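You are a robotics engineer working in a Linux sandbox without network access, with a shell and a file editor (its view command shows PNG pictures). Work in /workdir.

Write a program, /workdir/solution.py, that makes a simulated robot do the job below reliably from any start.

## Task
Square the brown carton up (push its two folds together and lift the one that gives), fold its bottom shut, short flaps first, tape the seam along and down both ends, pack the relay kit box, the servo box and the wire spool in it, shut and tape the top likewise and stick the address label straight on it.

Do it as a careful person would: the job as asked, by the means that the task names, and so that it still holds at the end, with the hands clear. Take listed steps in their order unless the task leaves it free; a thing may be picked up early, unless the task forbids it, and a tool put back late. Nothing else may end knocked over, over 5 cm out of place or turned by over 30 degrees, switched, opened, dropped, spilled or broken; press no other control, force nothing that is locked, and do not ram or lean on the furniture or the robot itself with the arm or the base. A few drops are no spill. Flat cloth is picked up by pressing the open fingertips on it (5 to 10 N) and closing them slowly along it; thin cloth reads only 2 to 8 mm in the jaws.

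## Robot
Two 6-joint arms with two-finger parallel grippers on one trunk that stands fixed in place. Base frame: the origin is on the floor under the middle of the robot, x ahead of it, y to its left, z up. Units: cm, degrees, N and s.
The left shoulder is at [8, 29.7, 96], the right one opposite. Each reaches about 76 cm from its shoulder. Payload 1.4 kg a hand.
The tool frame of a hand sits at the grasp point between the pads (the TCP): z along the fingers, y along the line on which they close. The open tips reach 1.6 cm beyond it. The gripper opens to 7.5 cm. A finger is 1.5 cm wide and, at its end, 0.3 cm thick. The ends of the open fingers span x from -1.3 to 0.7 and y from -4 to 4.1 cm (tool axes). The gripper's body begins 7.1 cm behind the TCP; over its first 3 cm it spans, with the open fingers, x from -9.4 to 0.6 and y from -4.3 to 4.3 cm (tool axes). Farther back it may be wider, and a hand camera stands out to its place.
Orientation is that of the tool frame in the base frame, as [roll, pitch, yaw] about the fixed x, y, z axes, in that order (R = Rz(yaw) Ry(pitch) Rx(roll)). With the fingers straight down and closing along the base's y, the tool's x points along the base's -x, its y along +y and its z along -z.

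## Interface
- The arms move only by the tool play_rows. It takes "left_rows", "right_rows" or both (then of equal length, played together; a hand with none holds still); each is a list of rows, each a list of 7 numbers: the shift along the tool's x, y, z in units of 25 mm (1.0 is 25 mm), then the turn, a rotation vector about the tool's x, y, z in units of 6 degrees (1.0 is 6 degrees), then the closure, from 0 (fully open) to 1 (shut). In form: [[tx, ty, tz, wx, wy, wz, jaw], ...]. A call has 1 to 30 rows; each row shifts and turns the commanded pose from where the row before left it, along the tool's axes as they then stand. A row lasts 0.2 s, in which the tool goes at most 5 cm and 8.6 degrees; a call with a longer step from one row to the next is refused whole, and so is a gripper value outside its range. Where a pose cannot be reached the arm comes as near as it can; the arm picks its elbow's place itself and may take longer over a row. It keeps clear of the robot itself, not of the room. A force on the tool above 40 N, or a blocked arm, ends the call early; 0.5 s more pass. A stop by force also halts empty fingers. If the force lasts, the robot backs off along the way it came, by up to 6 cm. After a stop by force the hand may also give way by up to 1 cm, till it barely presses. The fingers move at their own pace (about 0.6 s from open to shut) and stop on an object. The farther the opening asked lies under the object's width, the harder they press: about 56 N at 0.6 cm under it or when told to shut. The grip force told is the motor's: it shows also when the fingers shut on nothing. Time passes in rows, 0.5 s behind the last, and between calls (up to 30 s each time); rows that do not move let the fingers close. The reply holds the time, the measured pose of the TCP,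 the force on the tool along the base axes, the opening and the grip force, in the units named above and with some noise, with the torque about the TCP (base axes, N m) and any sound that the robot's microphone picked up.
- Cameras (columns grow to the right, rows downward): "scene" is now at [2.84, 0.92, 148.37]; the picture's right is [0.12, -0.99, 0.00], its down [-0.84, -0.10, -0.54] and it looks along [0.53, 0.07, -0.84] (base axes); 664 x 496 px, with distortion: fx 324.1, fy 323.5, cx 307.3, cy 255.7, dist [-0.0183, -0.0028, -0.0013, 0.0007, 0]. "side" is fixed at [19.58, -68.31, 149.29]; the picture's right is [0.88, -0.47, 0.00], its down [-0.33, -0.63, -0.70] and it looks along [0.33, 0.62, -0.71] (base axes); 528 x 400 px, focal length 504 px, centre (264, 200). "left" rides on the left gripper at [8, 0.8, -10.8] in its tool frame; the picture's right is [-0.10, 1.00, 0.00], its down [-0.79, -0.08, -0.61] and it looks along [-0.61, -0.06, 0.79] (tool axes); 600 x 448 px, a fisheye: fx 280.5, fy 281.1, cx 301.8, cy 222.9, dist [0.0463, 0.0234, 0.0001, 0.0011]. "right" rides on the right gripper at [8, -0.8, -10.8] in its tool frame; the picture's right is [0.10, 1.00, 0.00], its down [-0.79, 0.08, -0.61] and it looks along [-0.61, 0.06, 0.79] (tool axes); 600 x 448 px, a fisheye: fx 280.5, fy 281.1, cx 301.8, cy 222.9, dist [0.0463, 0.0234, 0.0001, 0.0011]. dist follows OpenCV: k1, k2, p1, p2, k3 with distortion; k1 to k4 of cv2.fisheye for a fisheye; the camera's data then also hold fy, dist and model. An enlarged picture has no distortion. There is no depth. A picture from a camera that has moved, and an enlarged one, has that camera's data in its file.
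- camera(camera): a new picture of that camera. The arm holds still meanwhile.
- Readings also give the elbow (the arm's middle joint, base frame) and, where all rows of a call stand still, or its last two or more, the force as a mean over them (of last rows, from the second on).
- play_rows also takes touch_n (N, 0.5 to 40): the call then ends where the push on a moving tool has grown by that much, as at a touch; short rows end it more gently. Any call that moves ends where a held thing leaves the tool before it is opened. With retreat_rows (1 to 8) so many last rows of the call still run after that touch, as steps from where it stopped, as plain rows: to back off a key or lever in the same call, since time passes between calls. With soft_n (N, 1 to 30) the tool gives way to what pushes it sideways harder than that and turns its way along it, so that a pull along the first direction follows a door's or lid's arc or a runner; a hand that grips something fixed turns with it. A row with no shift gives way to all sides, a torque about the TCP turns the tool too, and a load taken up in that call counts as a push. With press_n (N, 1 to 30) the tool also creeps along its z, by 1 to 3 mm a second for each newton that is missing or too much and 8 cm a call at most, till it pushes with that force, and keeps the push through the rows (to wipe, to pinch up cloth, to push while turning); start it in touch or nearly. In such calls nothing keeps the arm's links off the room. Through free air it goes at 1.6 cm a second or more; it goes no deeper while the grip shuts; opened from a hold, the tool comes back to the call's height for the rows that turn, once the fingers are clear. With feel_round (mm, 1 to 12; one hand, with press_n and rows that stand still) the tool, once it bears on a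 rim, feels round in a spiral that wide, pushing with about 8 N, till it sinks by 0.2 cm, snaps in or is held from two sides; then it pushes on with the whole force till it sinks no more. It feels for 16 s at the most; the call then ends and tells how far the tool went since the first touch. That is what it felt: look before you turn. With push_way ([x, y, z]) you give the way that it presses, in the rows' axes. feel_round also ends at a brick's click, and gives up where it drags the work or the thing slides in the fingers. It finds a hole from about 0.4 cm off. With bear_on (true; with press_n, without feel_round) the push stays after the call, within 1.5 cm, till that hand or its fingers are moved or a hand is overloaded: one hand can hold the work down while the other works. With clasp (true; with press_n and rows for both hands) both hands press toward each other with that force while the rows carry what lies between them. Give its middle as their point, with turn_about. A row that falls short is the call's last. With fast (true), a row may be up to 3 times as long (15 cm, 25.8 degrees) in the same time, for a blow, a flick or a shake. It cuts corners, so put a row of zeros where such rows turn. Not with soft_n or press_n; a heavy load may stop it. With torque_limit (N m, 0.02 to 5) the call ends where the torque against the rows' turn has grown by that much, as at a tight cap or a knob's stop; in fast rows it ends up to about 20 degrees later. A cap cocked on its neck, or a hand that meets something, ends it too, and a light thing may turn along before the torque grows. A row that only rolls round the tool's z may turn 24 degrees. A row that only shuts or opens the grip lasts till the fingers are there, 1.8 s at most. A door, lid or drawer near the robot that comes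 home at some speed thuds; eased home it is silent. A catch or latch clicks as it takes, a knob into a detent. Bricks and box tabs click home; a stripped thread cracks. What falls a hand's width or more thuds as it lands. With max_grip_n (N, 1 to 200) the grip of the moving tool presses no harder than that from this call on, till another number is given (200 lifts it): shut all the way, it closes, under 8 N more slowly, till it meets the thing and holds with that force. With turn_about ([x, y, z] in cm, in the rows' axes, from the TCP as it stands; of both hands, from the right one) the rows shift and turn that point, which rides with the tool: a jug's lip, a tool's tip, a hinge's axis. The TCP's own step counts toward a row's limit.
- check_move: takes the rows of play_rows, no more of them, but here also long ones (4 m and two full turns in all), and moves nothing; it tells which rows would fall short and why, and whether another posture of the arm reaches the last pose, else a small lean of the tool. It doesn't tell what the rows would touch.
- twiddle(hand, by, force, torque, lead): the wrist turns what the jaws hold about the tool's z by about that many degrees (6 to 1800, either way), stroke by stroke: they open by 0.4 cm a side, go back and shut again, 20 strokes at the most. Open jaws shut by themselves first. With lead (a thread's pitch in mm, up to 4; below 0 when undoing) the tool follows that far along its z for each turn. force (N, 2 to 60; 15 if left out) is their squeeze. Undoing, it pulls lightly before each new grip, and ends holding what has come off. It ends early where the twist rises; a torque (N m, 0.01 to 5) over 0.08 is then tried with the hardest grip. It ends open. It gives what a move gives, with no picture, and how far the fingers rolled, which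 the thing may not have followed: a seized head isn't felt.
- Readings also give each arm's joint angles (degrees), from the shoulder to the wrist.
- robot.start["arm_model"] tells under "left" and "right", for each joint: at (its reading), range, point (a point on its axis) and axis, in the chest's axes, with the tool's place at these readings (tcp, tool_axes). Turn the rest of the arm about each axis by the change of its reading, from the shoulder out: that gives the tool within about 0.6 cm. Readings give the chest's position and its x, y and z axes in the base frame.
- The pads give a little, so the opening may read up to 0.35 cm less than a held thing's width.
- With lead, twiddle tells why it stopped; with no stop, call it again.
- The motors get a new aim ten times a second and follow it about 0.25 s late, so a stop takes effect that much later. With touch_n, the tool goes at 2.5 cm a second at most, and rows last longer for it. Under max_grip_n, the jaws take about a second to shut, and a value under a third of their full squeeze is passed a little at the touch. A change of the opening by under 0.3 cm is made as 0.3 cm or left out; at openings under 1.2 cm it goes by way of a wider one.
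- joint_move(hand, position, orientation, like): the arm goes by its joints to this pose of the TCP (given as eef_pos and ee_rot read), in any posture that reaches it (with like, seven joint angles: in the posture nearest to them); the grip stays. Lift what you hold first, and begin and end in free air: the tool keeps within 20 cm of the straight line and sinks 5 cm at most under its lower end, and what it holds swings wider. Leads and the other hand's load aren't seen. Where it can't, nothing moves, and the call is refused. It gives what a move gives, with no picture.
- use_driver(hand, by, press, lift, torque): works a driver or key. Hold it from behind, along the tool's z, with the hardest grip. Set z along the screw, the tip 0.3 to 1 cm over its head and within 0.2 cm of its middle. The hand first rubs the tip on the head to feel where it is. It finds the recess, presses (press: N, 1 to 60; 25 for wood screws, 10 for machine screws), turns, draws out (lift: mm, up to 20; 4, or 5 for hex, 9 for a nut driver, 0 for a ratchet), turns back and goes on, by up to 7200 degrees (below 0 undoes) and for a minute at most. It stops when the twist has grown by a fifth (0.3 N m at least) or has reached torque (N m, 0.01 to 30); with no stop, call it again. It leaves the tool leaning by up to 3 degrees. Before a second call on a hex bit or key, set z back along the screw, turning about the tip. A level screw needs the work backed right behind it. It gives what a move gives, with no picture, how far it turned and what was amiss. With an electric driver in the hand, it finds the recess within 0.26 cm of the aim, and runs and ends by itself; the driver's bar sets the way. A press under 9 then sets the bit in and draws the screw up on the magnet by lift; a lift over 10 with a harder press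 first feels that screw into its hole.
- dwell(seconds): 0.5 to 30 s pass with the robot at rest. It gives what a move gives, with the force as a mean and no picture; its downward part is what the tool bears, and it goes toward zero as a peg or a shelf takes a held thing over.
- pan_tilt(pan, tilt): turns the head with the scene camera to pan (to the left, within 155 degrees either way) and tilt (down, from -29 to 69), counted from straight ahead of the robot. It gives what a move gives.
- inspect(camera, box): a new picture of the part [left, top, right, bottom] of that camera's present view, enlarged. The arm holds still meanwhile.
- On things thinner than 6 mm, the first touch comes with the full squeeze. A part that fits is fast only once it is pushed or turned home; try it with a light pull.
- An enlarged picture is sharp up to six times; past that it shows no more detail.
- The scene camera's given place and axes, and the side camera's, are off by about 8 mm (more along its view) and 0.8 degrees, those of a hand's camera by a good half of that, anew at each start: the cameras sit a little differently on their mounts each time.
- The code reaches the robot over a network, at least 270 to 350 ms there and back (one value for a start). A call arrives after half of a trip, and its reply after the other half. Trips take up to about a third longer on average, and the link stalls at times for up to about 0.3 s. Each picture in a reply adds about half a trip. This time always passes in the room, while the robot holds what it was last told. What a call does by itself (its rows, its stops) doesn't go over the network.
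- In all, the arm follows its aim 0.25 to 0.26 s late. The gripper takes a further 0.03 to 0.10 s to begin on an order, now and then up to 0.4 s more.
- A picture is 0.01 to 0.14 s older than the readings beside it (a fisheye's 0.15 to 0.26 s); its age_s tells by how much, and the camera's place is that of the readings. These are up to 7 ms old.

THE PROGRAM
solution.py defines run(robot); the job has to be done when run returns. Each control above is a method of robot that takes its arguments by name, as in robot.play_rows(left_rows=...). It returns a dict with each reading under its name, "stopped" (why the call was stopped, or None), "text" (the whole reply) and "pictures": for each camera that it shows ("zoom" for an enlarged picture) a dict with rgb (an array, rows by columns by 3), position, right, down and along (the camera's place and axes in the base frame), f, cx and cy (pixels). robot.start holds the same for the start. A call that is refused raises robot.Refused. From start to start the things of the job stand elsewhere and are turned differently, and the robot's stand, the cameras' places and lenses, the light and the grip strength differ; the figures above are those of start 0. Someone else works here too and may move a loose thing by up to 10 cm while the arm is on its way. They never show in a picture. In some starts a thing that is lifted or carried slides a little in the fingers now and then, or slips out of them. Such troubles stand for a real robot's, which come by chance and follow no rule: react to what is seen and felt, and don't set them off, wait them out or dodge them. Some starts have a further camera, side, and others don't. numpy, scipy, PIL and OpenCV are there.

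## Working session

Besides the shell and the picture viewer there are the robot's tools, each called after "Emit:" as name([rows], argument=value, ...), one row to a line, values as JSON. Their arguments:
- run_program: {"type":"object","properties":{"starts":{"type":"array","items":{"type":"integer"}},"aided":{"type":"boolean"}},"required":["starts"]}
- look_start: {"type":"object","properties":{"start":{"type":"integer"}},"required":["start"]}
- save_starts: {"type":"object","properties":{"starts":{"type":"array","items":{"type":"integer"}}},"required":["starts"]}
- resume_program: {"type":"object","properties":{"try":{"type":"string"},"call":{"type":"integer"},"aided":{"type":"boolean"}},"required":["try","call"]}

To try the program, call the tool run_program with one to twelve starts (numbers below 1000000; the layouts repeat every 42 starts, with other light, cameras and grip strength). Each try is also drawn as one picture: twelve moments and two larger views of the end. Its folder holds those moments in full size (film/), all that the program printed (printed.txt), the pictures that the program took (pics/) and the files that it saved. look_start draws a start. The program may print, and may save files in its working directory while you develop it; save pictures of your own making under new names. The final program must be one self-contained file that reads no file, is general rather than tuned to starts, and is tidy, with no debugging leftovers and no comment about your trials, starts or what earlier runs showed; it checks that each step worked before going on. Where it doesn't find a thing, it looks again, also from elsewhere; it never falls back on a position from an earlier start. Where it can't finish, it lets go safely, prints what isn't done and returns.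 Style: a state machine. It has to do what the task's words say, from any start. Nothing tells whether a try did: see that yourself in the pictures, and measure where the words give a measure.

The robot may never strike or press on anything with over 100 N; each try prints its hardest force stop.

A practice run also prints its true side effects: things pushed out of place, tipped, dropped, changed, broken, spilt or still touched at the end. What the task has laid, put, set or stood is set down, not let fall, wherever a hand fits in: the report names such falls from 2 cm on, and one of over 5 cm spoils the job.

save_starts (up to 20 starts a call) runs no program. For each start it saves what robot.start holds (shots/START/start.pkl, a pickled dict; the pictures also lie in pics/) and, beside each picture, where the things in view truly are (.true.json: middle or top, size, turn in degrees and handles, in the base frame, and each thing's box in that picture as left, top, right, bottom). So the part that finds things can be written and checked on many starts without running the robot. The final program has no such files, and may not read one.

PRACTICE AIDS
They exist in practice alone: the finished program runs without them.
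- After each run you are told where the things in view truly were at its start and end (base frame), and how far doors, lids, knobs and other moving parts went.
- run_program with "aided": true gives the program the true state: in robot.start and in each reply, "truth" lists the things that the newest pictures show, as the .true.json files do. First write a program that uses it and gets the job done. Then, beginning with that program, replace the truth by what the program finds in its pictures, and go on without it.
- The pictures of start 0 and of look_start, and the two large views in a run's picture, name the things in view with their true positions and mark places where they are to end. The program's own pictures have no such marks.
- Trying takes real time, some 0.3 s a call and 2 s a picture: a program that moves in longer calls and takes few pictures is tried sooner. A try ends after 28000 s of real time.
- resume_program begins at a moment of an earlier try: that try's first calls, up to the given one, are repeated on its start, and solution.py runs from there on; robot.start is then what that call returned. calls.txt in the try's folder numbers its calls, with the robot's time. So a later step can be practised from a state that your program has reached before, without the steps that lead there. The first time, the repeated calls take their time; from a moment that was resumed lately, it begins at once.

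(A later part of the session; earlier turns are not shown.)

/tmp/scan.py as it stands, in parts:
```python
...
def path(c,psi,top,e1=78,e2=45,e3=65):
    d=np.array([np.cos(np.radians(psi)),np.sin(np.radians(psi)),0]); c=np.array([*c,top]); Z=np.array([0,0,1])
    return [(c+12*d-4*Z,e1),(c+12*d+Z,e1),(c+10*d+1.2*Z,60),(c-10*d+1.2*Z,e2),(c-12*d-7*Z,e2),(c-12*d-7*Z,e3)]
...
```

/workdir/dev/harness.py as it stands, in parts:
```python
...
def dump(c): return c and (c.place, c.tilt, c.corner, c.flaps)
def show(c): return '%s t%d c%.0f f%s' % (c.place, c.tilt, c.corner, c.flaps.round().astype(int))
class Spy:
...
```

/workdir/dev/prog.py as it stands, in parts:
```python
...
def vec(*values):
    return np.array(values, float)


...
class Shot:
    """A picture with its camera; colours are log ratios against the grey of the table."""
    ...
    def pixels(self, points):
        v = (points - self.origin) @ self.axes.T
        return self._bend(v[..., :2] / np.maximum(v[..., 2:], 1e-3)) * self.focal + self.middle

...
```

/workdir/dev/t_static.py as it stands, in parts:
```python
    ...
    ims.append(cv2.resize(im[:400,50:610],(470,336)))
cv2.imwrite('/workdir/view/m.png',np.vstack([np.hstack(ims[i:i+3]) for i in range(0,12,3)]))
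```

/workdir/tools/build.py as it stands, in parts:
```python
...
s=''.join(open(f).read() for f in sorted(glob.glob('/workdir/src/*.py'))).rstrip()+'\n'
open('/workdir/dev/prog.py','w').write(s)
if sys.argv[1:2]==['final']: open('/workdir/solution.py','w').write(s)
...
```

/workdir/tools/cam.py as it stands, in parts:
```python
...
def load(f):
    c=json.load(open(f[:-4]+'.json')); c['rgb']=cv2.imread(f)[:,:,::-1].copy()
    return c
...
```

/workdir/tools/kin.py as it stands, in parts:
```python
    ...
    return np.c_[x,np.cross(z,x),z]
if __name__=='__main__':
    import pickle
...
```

Emit:
run_program(starts=[11,0,18], aided=true)

```text
start 11: the program ran to its end; ended at 253 s after 104 calls; force stops 0; side effects: none; picture: runs/052_start11/film.png
truly, at the start (base frame, cm): brown carton middle [44.5, -8.5, 74.2], turned -90.0 degrees; relay kit box middle [50.6, 24.2, 75.5], turned -28.0 degrees; brown carton inside top [40.0, -8.5, 81.8], turned -90.0 degrees; servo box middle [30.6, 17.1, 75.7], turned 8.0 degrees; wire spool middle [39.3, 26.0, 75.6], turned 77.0 degrees; address label middle [55.5, 12.5, 81.5], turned -90.0 degrees; brown carton left bottom flap middle [36.0, -5.5, 74.8], turned to 0.0 degrees (shut 90.0, open 0.0); brown carton front bottom flap middle [35.6, -8.5, 74.2], turned to 0.0 degrees (shut 90.0, open 0.0); brown carton left wall middle [44.5, -5.5, 74.8], turned to 2.0 degrees (shut 90.0, open 0.0); brown carton back bottom flap middle [35.6, -23.5, 75.1], turned to 0.0 degrees (shut 90.0, open 0.0); brown carton right bottom flap middle [36.0, -26.5, 74.4], turned to -0.0 degrees (shut 90.0, open 0.0); brown carton back wall middle [44.5, -23.5, 75.1], turned to 178.0 degrees (shut 90.0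, open 0.0); brown carton left top flap middle [53.0, -5.5, 74.8], turned to 0.0 degrees (shut 90.0, open 0.0); brown carton right wall middle [44.5, -26.5, 74.4], turned to 2.0 degrees (shut 90.0, open 0.0); brown carton front top flap middle [53.4, -8.5, 74.2], turned to 0.0 degrees (shut 90.0, open 0.0); label feeder middle [58.1, 12.5, 77.7], turned -90.0 degrees
truly, at the end (base frame, cm): brown carton middle [40.3, -24.1, 86.6], turned -44.0 degrees; relay kit box middle [50.6, 24.2, 75.5], turned -28.0 degrees; brown carton inside top [45.7, -18.6, 91.1], turned -44.0 degrees; servo box middle [30.6, 17.1, 75.7], turned 8.0 degrees; wire spool middle [39.3, 26.0, 75.6], turned 77.0 degrees; address label middle [55.5, 12.5, 81.5], turned -90.0 degrees
truly, parts that move: brown carton left bottom flap turns from 90 (shut) to 0 (open) degrees: 0 at the start, 0 to 154.4 on the way, 93.4 at the end; brown carton front bottom flap turns from 90 (shut) to 0 (open) degrees: 0 at the start, -2.6 to 88.2 on the way, 49.5 at the end; brown carton left wall turns from 90 (shut) to 0 (open) degrees: 2 at the start, 2 to 129.5 on the way, 87.4 at the end; brown carton back bottom flap turns from 90 (shut) to 0 (open) degrees: 0 at the start, -10.1 to 2.5 on the way, 1.4 at the end; brown carton right bottom flap turns from 90 (shut) to 0 (open) degrees: -0 at the start, -1.4 to 154.2 on the way, 93.8 at the end; brown carton back wall turns from 90 (shut) to 0 (open) degrees: 178 at the start, 50.5 to 178 on the way, 92.6 at the end; brown carton left top flap turns from 90 (shut) to 0 (open) degrees: 0 at the start, 0 to 0 on the way, 0 at the end; brown carton right wall turns from 90 (shut) to 0 (open) degrees: 2 at the start, 2 to 129.5 on the way, 87.4 at the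 end
survey @1 t=1
square_up @11 t=17
  no truth
  true [ 44.5 -16.  -90. ] t90 c2 f[0 0 0 0 0 0 0 0] off [-0.4 -0.  -0.7]
  STOP@16 stopped in row 3 (left hand): the force on the tool changed by as much as was asked; the commanded pose now li
  STOP@17 stopped in row 5 (right hand): the force on the tool changed by as much as was asked; the commanded pose now l
  no truth
stand_up @44 t=82
  no truth
  true [ 44.6 -10.5 -89.7] t90 c63 f[0 0 0 0 1 0 0 0] off [-0.2  0.8 -0.4]
  no truth
true_up @55 t=108
  no truth
  true [ 36.8  -4.7 -95.5] t0 c64 f[0 0 2 0 2 0 0 0] off [ 1.8  1.3 -3.9]
  FAILED the carton has been moved
true_up @61 t=126
  no truth
  no truth
fold_short @74 t=158
  no truth
  true [ 37.1  -4.1 -95. ] t0 c86 f[ 0 -1  0  1  1  0  1  0] off [0.3 0.6 0.5]
  no truth
fold_long @85 t=193
  no truth
  true [ 37.2  -4.8 -95.8] t0 c87 f[ -1 103  -1 103   1   0   1   0] off [ 0.2 -0.7 -0.8]
  true [ 48.8 -15.6 -45. ] t0 c86 f[-1 90 -1 90  1  0  1  0] off [ 1.8 -0.6 -2. ]
  true [ 48.9 -15.7 -48. ] t0 c87 f[-1 94 -1 94  1  0  1  0] off [ 0.2 -0.1 -3. ]
  no truth
end None @103 t=249

start 0: the program ran to its end; ended at 151 s after 70 calls; force stops 0; side effects: none; picture: runs/052_start0/film.png
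truly, at the start (base frame, cm): brown carton middle [43.0, -1.1, 74.2], turned -68.0 degrees; relay kit box middle [44.2, 27.8, 75.5], turned -30.0 degrees; brown carton inside top [38.8, -2.7, 81.8], turned -68.0 degrees; servo box middle [62.7, 29.7, 75.7], turned -36.0 degrees; wire spool middle [33.9, 23.0, 75.6], turned 68.0 degrees; address label middle [56.9, 17.0, 81.5], turned -90.0 degrees; brown carton left bottom flap middle [33.9, -1.5, 74.8], turned to 0.0 degrees (shut 90.0, open 0.0); brown carton front bottom flap middle [34.7, -4.4, 74.2], turned to 0.0 degrees (shut 90.0, open 0.0); brown carton left wall middle [41.8, 1.7, 74.8], turned to 2.0 degrees (shut 90.0, open 0.0); brown carton back bottom flap middle [40.4, -18.3, 75.1], turned to 0.0 degrees (shut 90.0, open 0.0); label feeder middle [59.5, 16.9, 77.7], turned -90.0 degrees; brown carton right bottom flap middle [41.8, -20.9, 74.4], turned to -0.0 degrees (shut 90.0, open 0.0); brown carton left top flap middle [49.7, 4.9, 74.8], turned to 0.0 degrees (shut 90.0, open 0.0); brown carton back wall middle [48.6, -15.0, 75.1], turned to 178.0 degrees (shut 90.0, open 0.0); brown carton front top flap middle [51.2, 2.3, 74.2], turned to 0.0 degrees (shut 90.0, open 0.0); brown carton right wall middle [49.7, -17.8, 74.4], turned to 2.0 degrees (shut 90.0, open 0.0)
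truly, at the end (base frame, cm): brown carton middle [33.2, -3.4, 86.6], turned -76.0 degrees; relay kit box middle [44.2, 27.8, 75.5], turned -30.0 degrees; brown carton inside top [40.6, -1.5, 91.1], turned -76.0 degrees; servo box middle [62.7, 29.7, 75.7], turned -36.0 degrees; wire spool middle [33.9, 23.0, 75.6], turned 68.0 degrees; address label middle [56.9, 17.0, 81.5], turned -90.0 degrees
truly, parts that move: brown carton left bottom flap turns from 90 (shut) to 0 (open) degrees: 0 at the start, 0 to 0 on the way, 0 at the end; brown carton front bottom flap turns from 90 (shut) to 0 (open) degrees: 0 at the start, 0 to 0 on the way, 0 at the end; brown carton left wall turns from 90 (shut) to 0 (open) degrees: 2 at the start, 2 to 119.1 on the way, 64.2 at the end; brown carton back bottom flap turns from 90 (shut) to 0 (open) degrees: 0 at the start, -12.3 to 0 on the way, -1.4 at the end; brown carton right bottom flap turns from 90 (shut) to 0 (open) degrees: -0 at the start, -0 to -0 on the way, -0 at the end; brown carton left top flap turns from 90 (shut) to 0 (open) degrees: 0 at the start, -0.6 to 0 on the way, -0.6 at the end; brown carton back wall turns from 90 (shut) to 0 (open) degrees: 178 at the start, 60.9 to 178 on the way, 115.8 at the end; brown carton front top flap turns from 90 (shut) to 0 (open) degrees: 0 at the start, 0 to 2.8 on the way, 1.4 at the end
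survey @1 t=1
square_up @11 t=19
  no truth
  true [ 45.8  -8.  -67.9] t90 c2 f[0 0 0 0 0 0 0 0] off [-0.2  0.1 -1.4]
  STOP@16 stopped in row 4 (left hand): the force on the tool changed by as much as was asked; the commanded pose now li
  STOP@17 stopped in row 7 (right hand): the force on the tool changed by as much as was asked; the commanded pose now l
  no truth
stand_up @46 t=86
  no truth
  true [ 45.   -4.6 -68.1] t90 c48 f[0 0 0 0 1 0 0 0] off [ 1.  -0.9 -1.5]
  FAILED the carton has been moved
stand_up @51 t=101
  no truth
  no truth
true_up @62 t=127
  no truth
  true [ 40.8  -4.8 -75.6] t0 c64 f[ 0  0 -1  0  1 -1  0 -1] off [-0.2 -1.8  2.4]
  FAILED the carton has been moved
end true_up @67 t=140
  SHORT@68 right hand out of reach, approached as far as the arm can: row 14 (row 14: the arm can't take that pose from this posture; short by 1.5 cm a

start 18: the program ran to its end; ended at 140 s after 64 calls; force stops 1, the hardest at 40 N; side effects: none; picture: runs/052_start18/film.png
truly, at the start (base frame, cm): brown carton middle [31.5, -7.1, 74.2], turned -93.0 degrees; relay kit box middle [36.6, 11.5, 75.5], turned -83.0 degrees; brown carton inside top [27.0, -6.8, 81.8], turned -93.0 degrees; servo box middle [26.7, 13.5, 75.7], turned 53.0 degrees; wire spool middle [48.7, 29.1, 75.6], turned -144.0 degrees; address label middle [50.6, 14.6, 81.5], turned -91.0 degrees; brown carton left bottom flap middle [23.1, -3.6, 74.8], turned to 0.0 degrees (shut 90.0, open 0.0); brown carton left wall middle [31.6, -4.1, 74.8], turned to 2.0 degrees (shut 90.0, open 0.0); brown carton front bottom flap middle [22.6, -6.6, 74.2], turned to 0.0 degrees (shut 90.0, open 0.0); label feeder middle [53.2, 14.6, 77.7], turned -91.0 degrees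; brown carton left top flap middle [40.1, -4.5, 74.8], turned to 0.0 degrees (shut 90.0, open 0.0); brown carton front top flap middle [40.3, -7.6, 74.2], turned to 0.0 degrees (shut 90.0, open 0.0); brown carton back bottom flap middle [21.8, -21.6, 75.1], turned to 0.0 degrees (shut 90.0, open 0.0); brown carton back wall middle [30.6, -22.0, 75.1], turned to 178.0 degrees (shut 90.0, open 0.0); brown carton right bottom flap middle [22.0, -24.6, 74.4], turned to -0.0 degrees (shut 90.0, open 0.0); brown carton right wall middle [30.5, -25.1, 74.4], turned to 2.0 degrees (shut 90.0, open 0.0)
truly, at the end (base frame, cm): brown carton middle [34.6, -8.0, 74.2], turned -85.0 degrees; relay kit box middle [36.6, 11.5, 75.5], turned -83.0 degrees; brown carton inside top [30.1, -8.4, 81.8], turned -85.0 degrees; servo box middle [26.7, 13.5, 75.7], turned 53.0 degrees; wire spool middle [48.7, 29.1, 75.6], turned -144.0 degrees; address label middle [50.6, 14.6, 81.5], turned -91.0 degrees
truly, parts that move: brown carton left bottom flap turns from 90 (shut) to 0 (open) degrees: 0 at the start, 0 to 7.9 on the way, 1.1 at the end; brown carton left wall turns from 90 (shut) to 0 (open) degrees: 2 at the start, 2 to 103.6 on the way, 52.9 at the end; brown carton front bottom flap turns from 90 (shut) to 0 (open) degrees: 0 at the start, 0 to 0.4 on the way, 0.4 at the end; brown carton left top flap turns from 90 (shut) to 0 (open) degrees: 0 at the start, 0 to 0 on the way, 0 at the end; brown carton front top flap turns from 90 (shut) to 0 (open) degrees: 0 at the start, 0 to 0.6 on the way, 0.6 at the end; brown carton back bottom flap turns from 90 (shut) to 0 (open) degrees: 0 at the start, 0 to 0 on the way, 0 at the end; brown carton back wall turns from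 90 (shut) to 0 (open) degrees: 178 at the start, 76.4 to 178 on the way, 127.1 at the end; brown carton right bottom flap turns from 90 (shut) to 0 (open) degrees: -0 at the start, -0 to -0 on the way, -0 at the end
survey @1 t=1
square_up @11 t=17
  no truth
  true [ 31.  -14.6 -93.1] t90 c2 f[0 0 0 0 0 0 0 0] off [-0.2  0.7 -1.5]
square_up @20 t=44
  no truth
  true [ 33.4 -14.4 -88.1] t90 c2 f[0 0 0 0 0 0 0 0] off [-1.6  0.6 -4.1]
  FAILED the carton has been moved
square_up @25 t=56
  no truth
  STOP@30 stopped in row 5 (left hand): the force on the tool changed by as much as was asked; the commanded pose now li
  STOP@31 stopped in row 7 (right hand): the force on the tool passed its limit at 40 N (the readings are from after the
  SHORT@42 right hand out of reach, approached as far as the arm can: row 4 (row 4: the arm would meet the robot's body; short by 0.4 cm and 1.0 degree
  SHORT@43 right hand out of reach, approached as far as the arm can: row 1 (row 1: the arm would meet the robot's body; short by 0.8 cm and 2.0 degree
  SHORT@44 right hand out of reach, approached as far as the arm can: row 1 (row 1: the arm would meet the robot's body; short by 1.0 cm and 2.0 degree
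  SHORT@45 right hand out of reach, approached as far as the arm can: row 1 (row 1: the arm would meet the robot's body; short by 0.9 cm and 0.0 degree
  no truth
stand_up @57 t=117
  no truth
  SHORT@59 right hand out of reach, approached as far as the arm can: row 20 (row 20: the arm would meet the robot's body; short by 0.8 cm and 0.0 degr
  SHORT@60 right hand out of reach, approached as far as the arm can: row 1 (row 1: the arm would meet the robot's body; short by 1.7 cm and 3.0 degree
  SHORT@61 right hand out of reach, approached as far as the arm can: row 19 (row 19: the arm would meet the robot's body; short by 1.8 cm and 5.0 degr
  FAILED an arm is blocked
end stand_up @62 t=131
```

View /workdir/runs/052_start11/film.png

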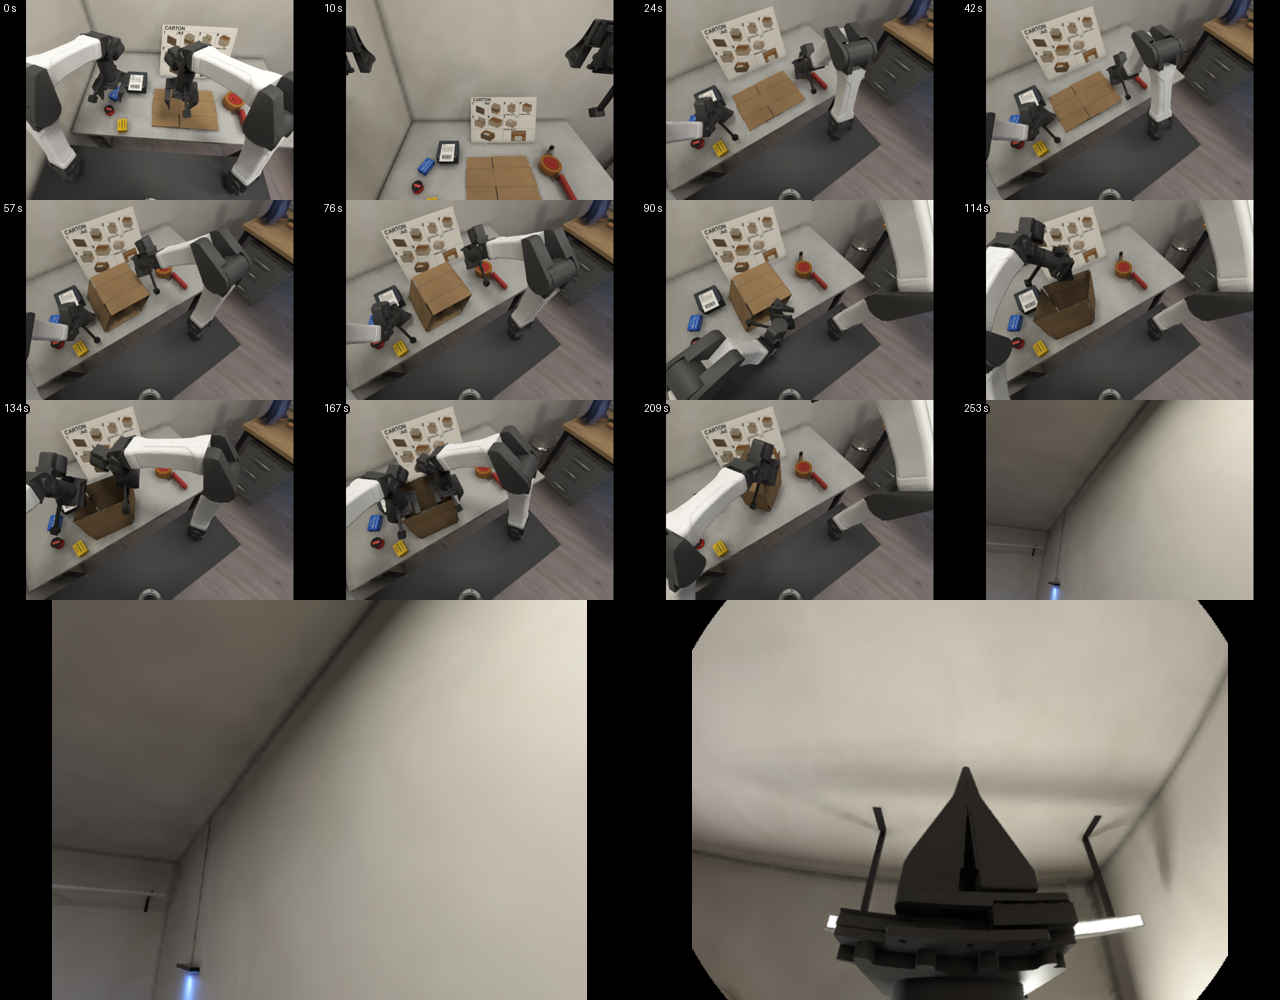

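```bash
cd /workdir; ls runs/052_start11 runs/052_start11/pics | head -60; sed -n 40,46p runs/052_start18/calls.txt; cat > dev/looks.py <<'E'
import sys,pickle,glob; sys.path[:0]=['/workdir/dev']
from prog import *
np.set_printoptions(precision=1,suppress=True,linewidth=200,legacy='1.25')
def entries(run):
    out=[]
    with open(run+'/looks.pkl','rb') as fh:
        while True:
            try: out.append(pickle.load(fh))
            except EOFError: return out
def shot_of(e):
    pic=dict(e[2]); pic['rgb']=cv2.imdecode(pic['rgb'],1)
    return Shot(pic,e[3] if e[0]!='hand' else np.zeros(6),e[4] if e[0]!='hand' else None,e[5]+vec(0,0,0,.8) if e[0]!='hand' else np.zeros((0,4)))
def show(c): return '%s t%d c%.0f f%s' % (c.place, c.tilt, c.corner, c.flaps.round().astype(int))
def draw(im,shot,c,col=(0,255,0)):
    for P in c.points: cv2.polylines(im,[shot.pixels((P[[0,1,5,4]]+P[[2,3,7,6]])/2).round().astype(np.int32)],True,col,1)
def sheet(ims,cols,size=(400,300)):
    ims=[cv2.resize(i,size,interpolation=cv2.INTER_AREA) for i in ims]; ims+=[0*ims[0]]*(-len(ims)%cols)
    cv2.imwrite('/workdir/view/m.png',np.vstack([np.hstack(ims[i:i+cols]) for i in range(0,len(ims),cols)]))
if __name__=='__main__':
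    E=entries(sys.argv[1]); ims=[]
    for k in (eval(sys.argv[2]) if len(sys.argv)>2 else range(len(E))):
        e=E[k]; im=shot_of(e).picture['rgb'][:,:,::-1].copy(); cv2.putText(im,'%d %s'%(k,e[1]),(5,28),0,1,(0,0,255),2); ims.append(im)
    sheet(ims,4)
E
python3 dev/looks.py runs/052_start11
```

```text
runs/052_start11:
calls.txt
film
film.png
looks.pkl
pics
printed.txt
solution.py
state3.pkl

runs/052_start11/pics:
000_left.json
000_left.png
000_right.json
000_right.png
000_scene.json
000_scene.png
000_side.json
000_side.png
005_scene.json
005_scene.png
007_scene.json
007_scene.png
009_scene.json
009_scene.png
011_scene.json
011_scene.png
013_zoom.json
013_zoom.png
016_zoom.json
016_zoom.png
054_zoom.json
054_zoom.png
057_zoom.json
057_zoom.png
060_zoom.json
060_zoom.png
069_zoom.json
069_zoom.png
071_zoom.json
071_zoom.png
076_zoom.json
076_zoom.png
080_zoom.json
080_zoom.png
082_zoom.json
082_zoom.png
094_zoom.json
094_zoom.png
096_zoom.json
096_zoom.png
098_zoom.json
098_zoom.png
107_zoom.json
107_zoom.png
109_zoom.json
109_zoom.png
112_zoom.json
112_zoom.png
120_zoom.json
40 81.0 s play_rows
41 82.7 s play_rows
42 84.4 s play_rows
43 85.4 s play_rows
44 86.5 s play_rows
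45 87.5 s play_rows
46 90.0 s play_rows
```

View /workdir/view/m.png

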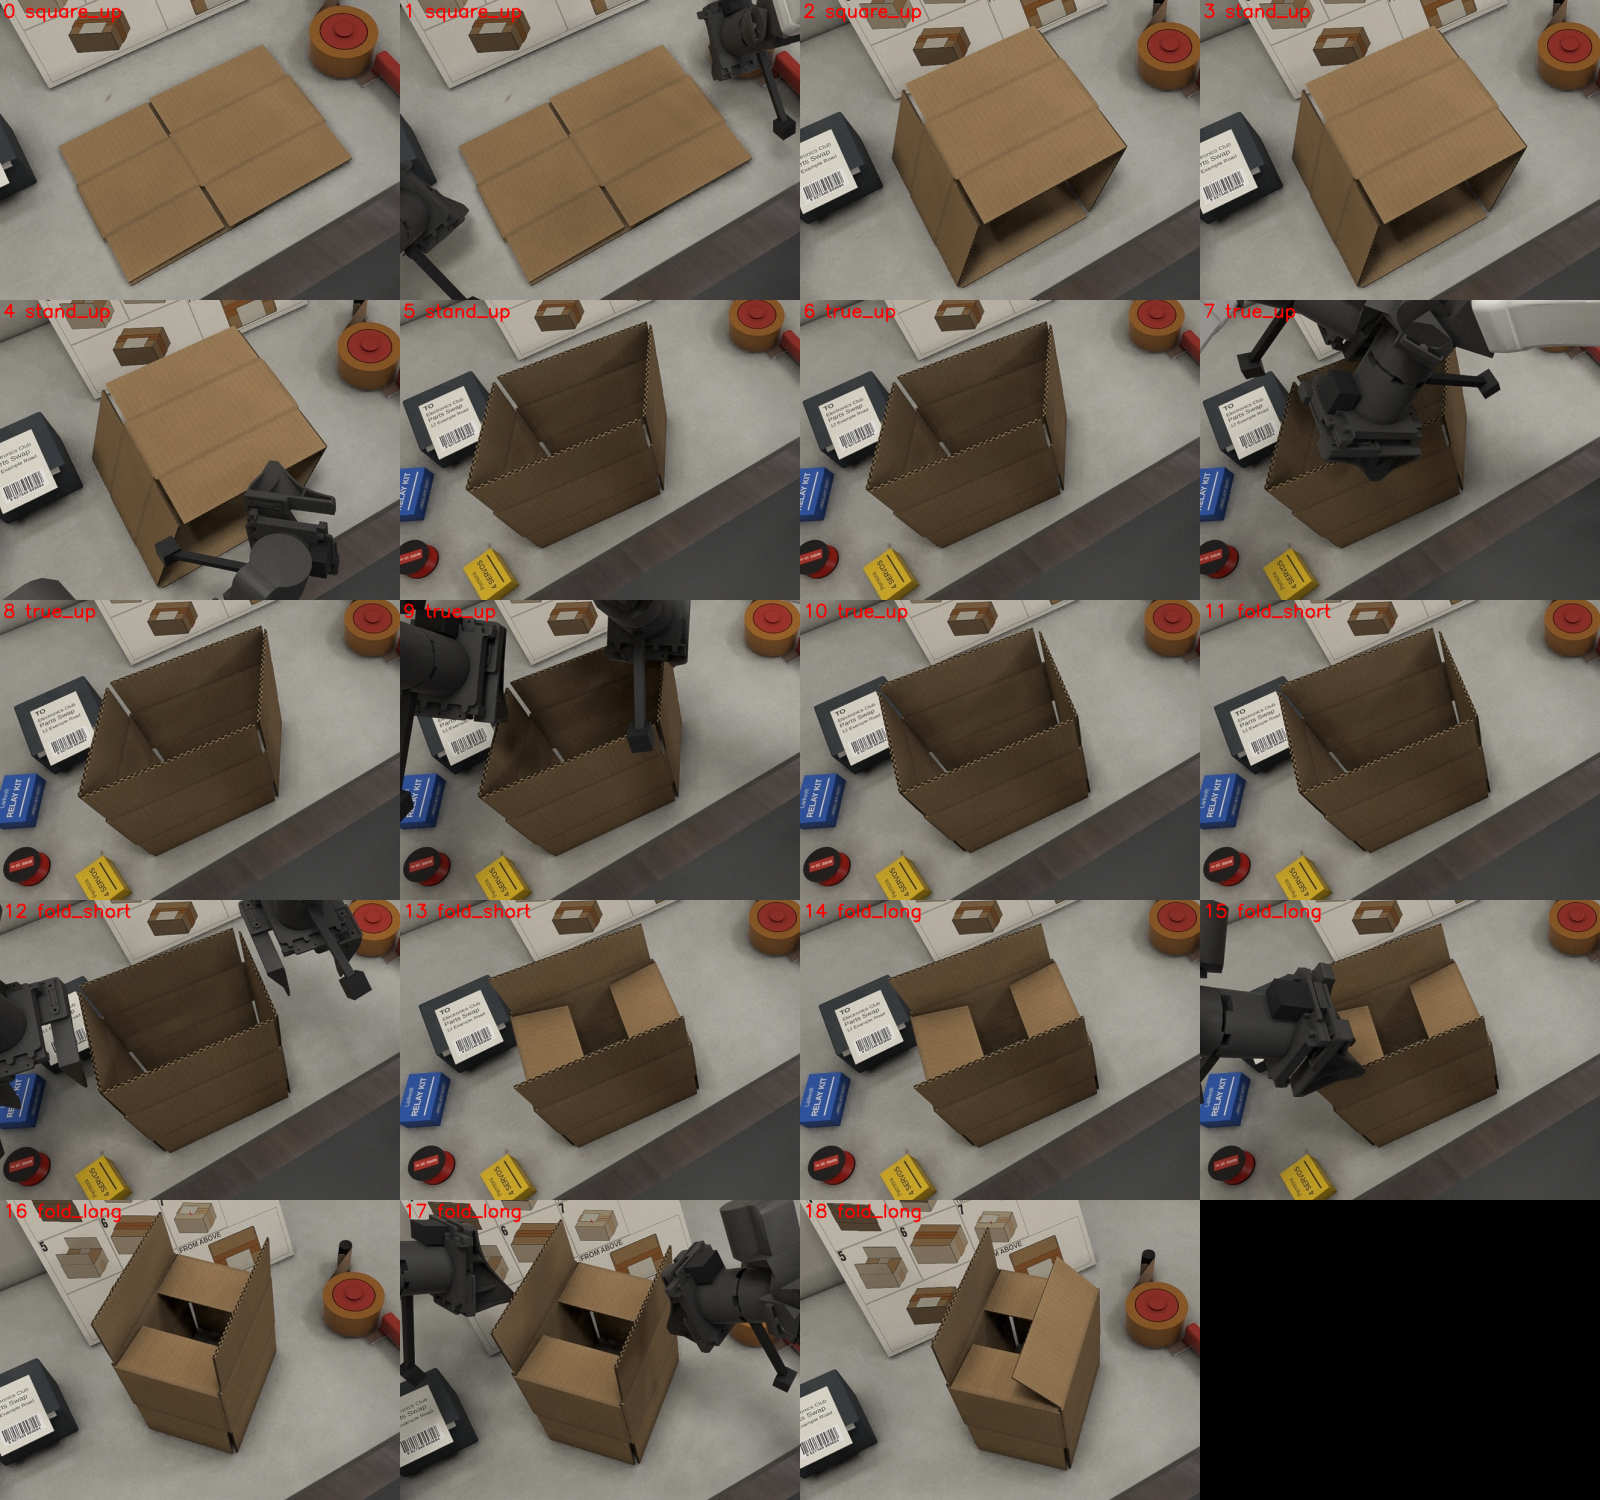

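```bash
cd /workdir; ls; ls src dev tools runs | head -150; wc -l src/*
```

```text
dev
pics
runs
shots
solution.py
src
start0
tools
view
dev:
__pycache__
coll.py
d.py
ex.py
harness.py
lay.py
layouts.py
lib0.py
lib1.py
looks.py
mock.py
mock2.py
old_room_for.txt
prog.py
scan_clasp.py
scan_over.py
state
surv.py
t_cal.py
t_plan1.py
t_plan2.py
t_static.py
t_tips.py

runs:
004_start11
005_start11
006_start11
007_start11
008_start11
009_start11
010_start11
011_start11
012_start11
013_start11
014_start11
015_start11
016_start11
017_start11
017_start53
017_start95
018_start11
018_start53
019_start11
020_start11
021_start11
022_start11
023_start11
024_start11
025_start11
026_start11
027_start37
028_start11
029_start11
030_start11
031_start11
032_start11
033_start11
034_start11
035_start11
036_start11
037_start11
038_start11
039_start11
040_start11
041_start11
042_start11
043_start11
044_start11
045_start11
046_start11
047_start11
048_start11
049_start11
050_start14
050_start18
050_start21
050_start26
050_start27
050_start3
050_start31
050_start33
050_start37
050_start40
050_start7
050_start9
051_start18
051_start21
051_start27
051_start31
051_start40
051_start9
052_start0
052_start11
052_start18

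src:
a_geom.py
b_arm.py
c_motion.py
d_shot.py
e_carton.py
e_things.py
f_calibrate.py
g_room.py
h_plans.py
i_eyes.py
j_job.py

tools:
__pycache__
build.py
cam.py
kin.py
kin0.py
mont.py
summ.py
  124 src/a_geom.py
  107 src/b_arm.py
  167 src/c_motion.py
  155 src/d_shot.py
   76 src/e_carton.py
  113 src/e_things.py
   39 src/f_calibrate.py
  103 src/g_room.py
  191 src/h_plans.py
   36 src/i_eyes.py
  251 src/j_job.py
 1362 total
```

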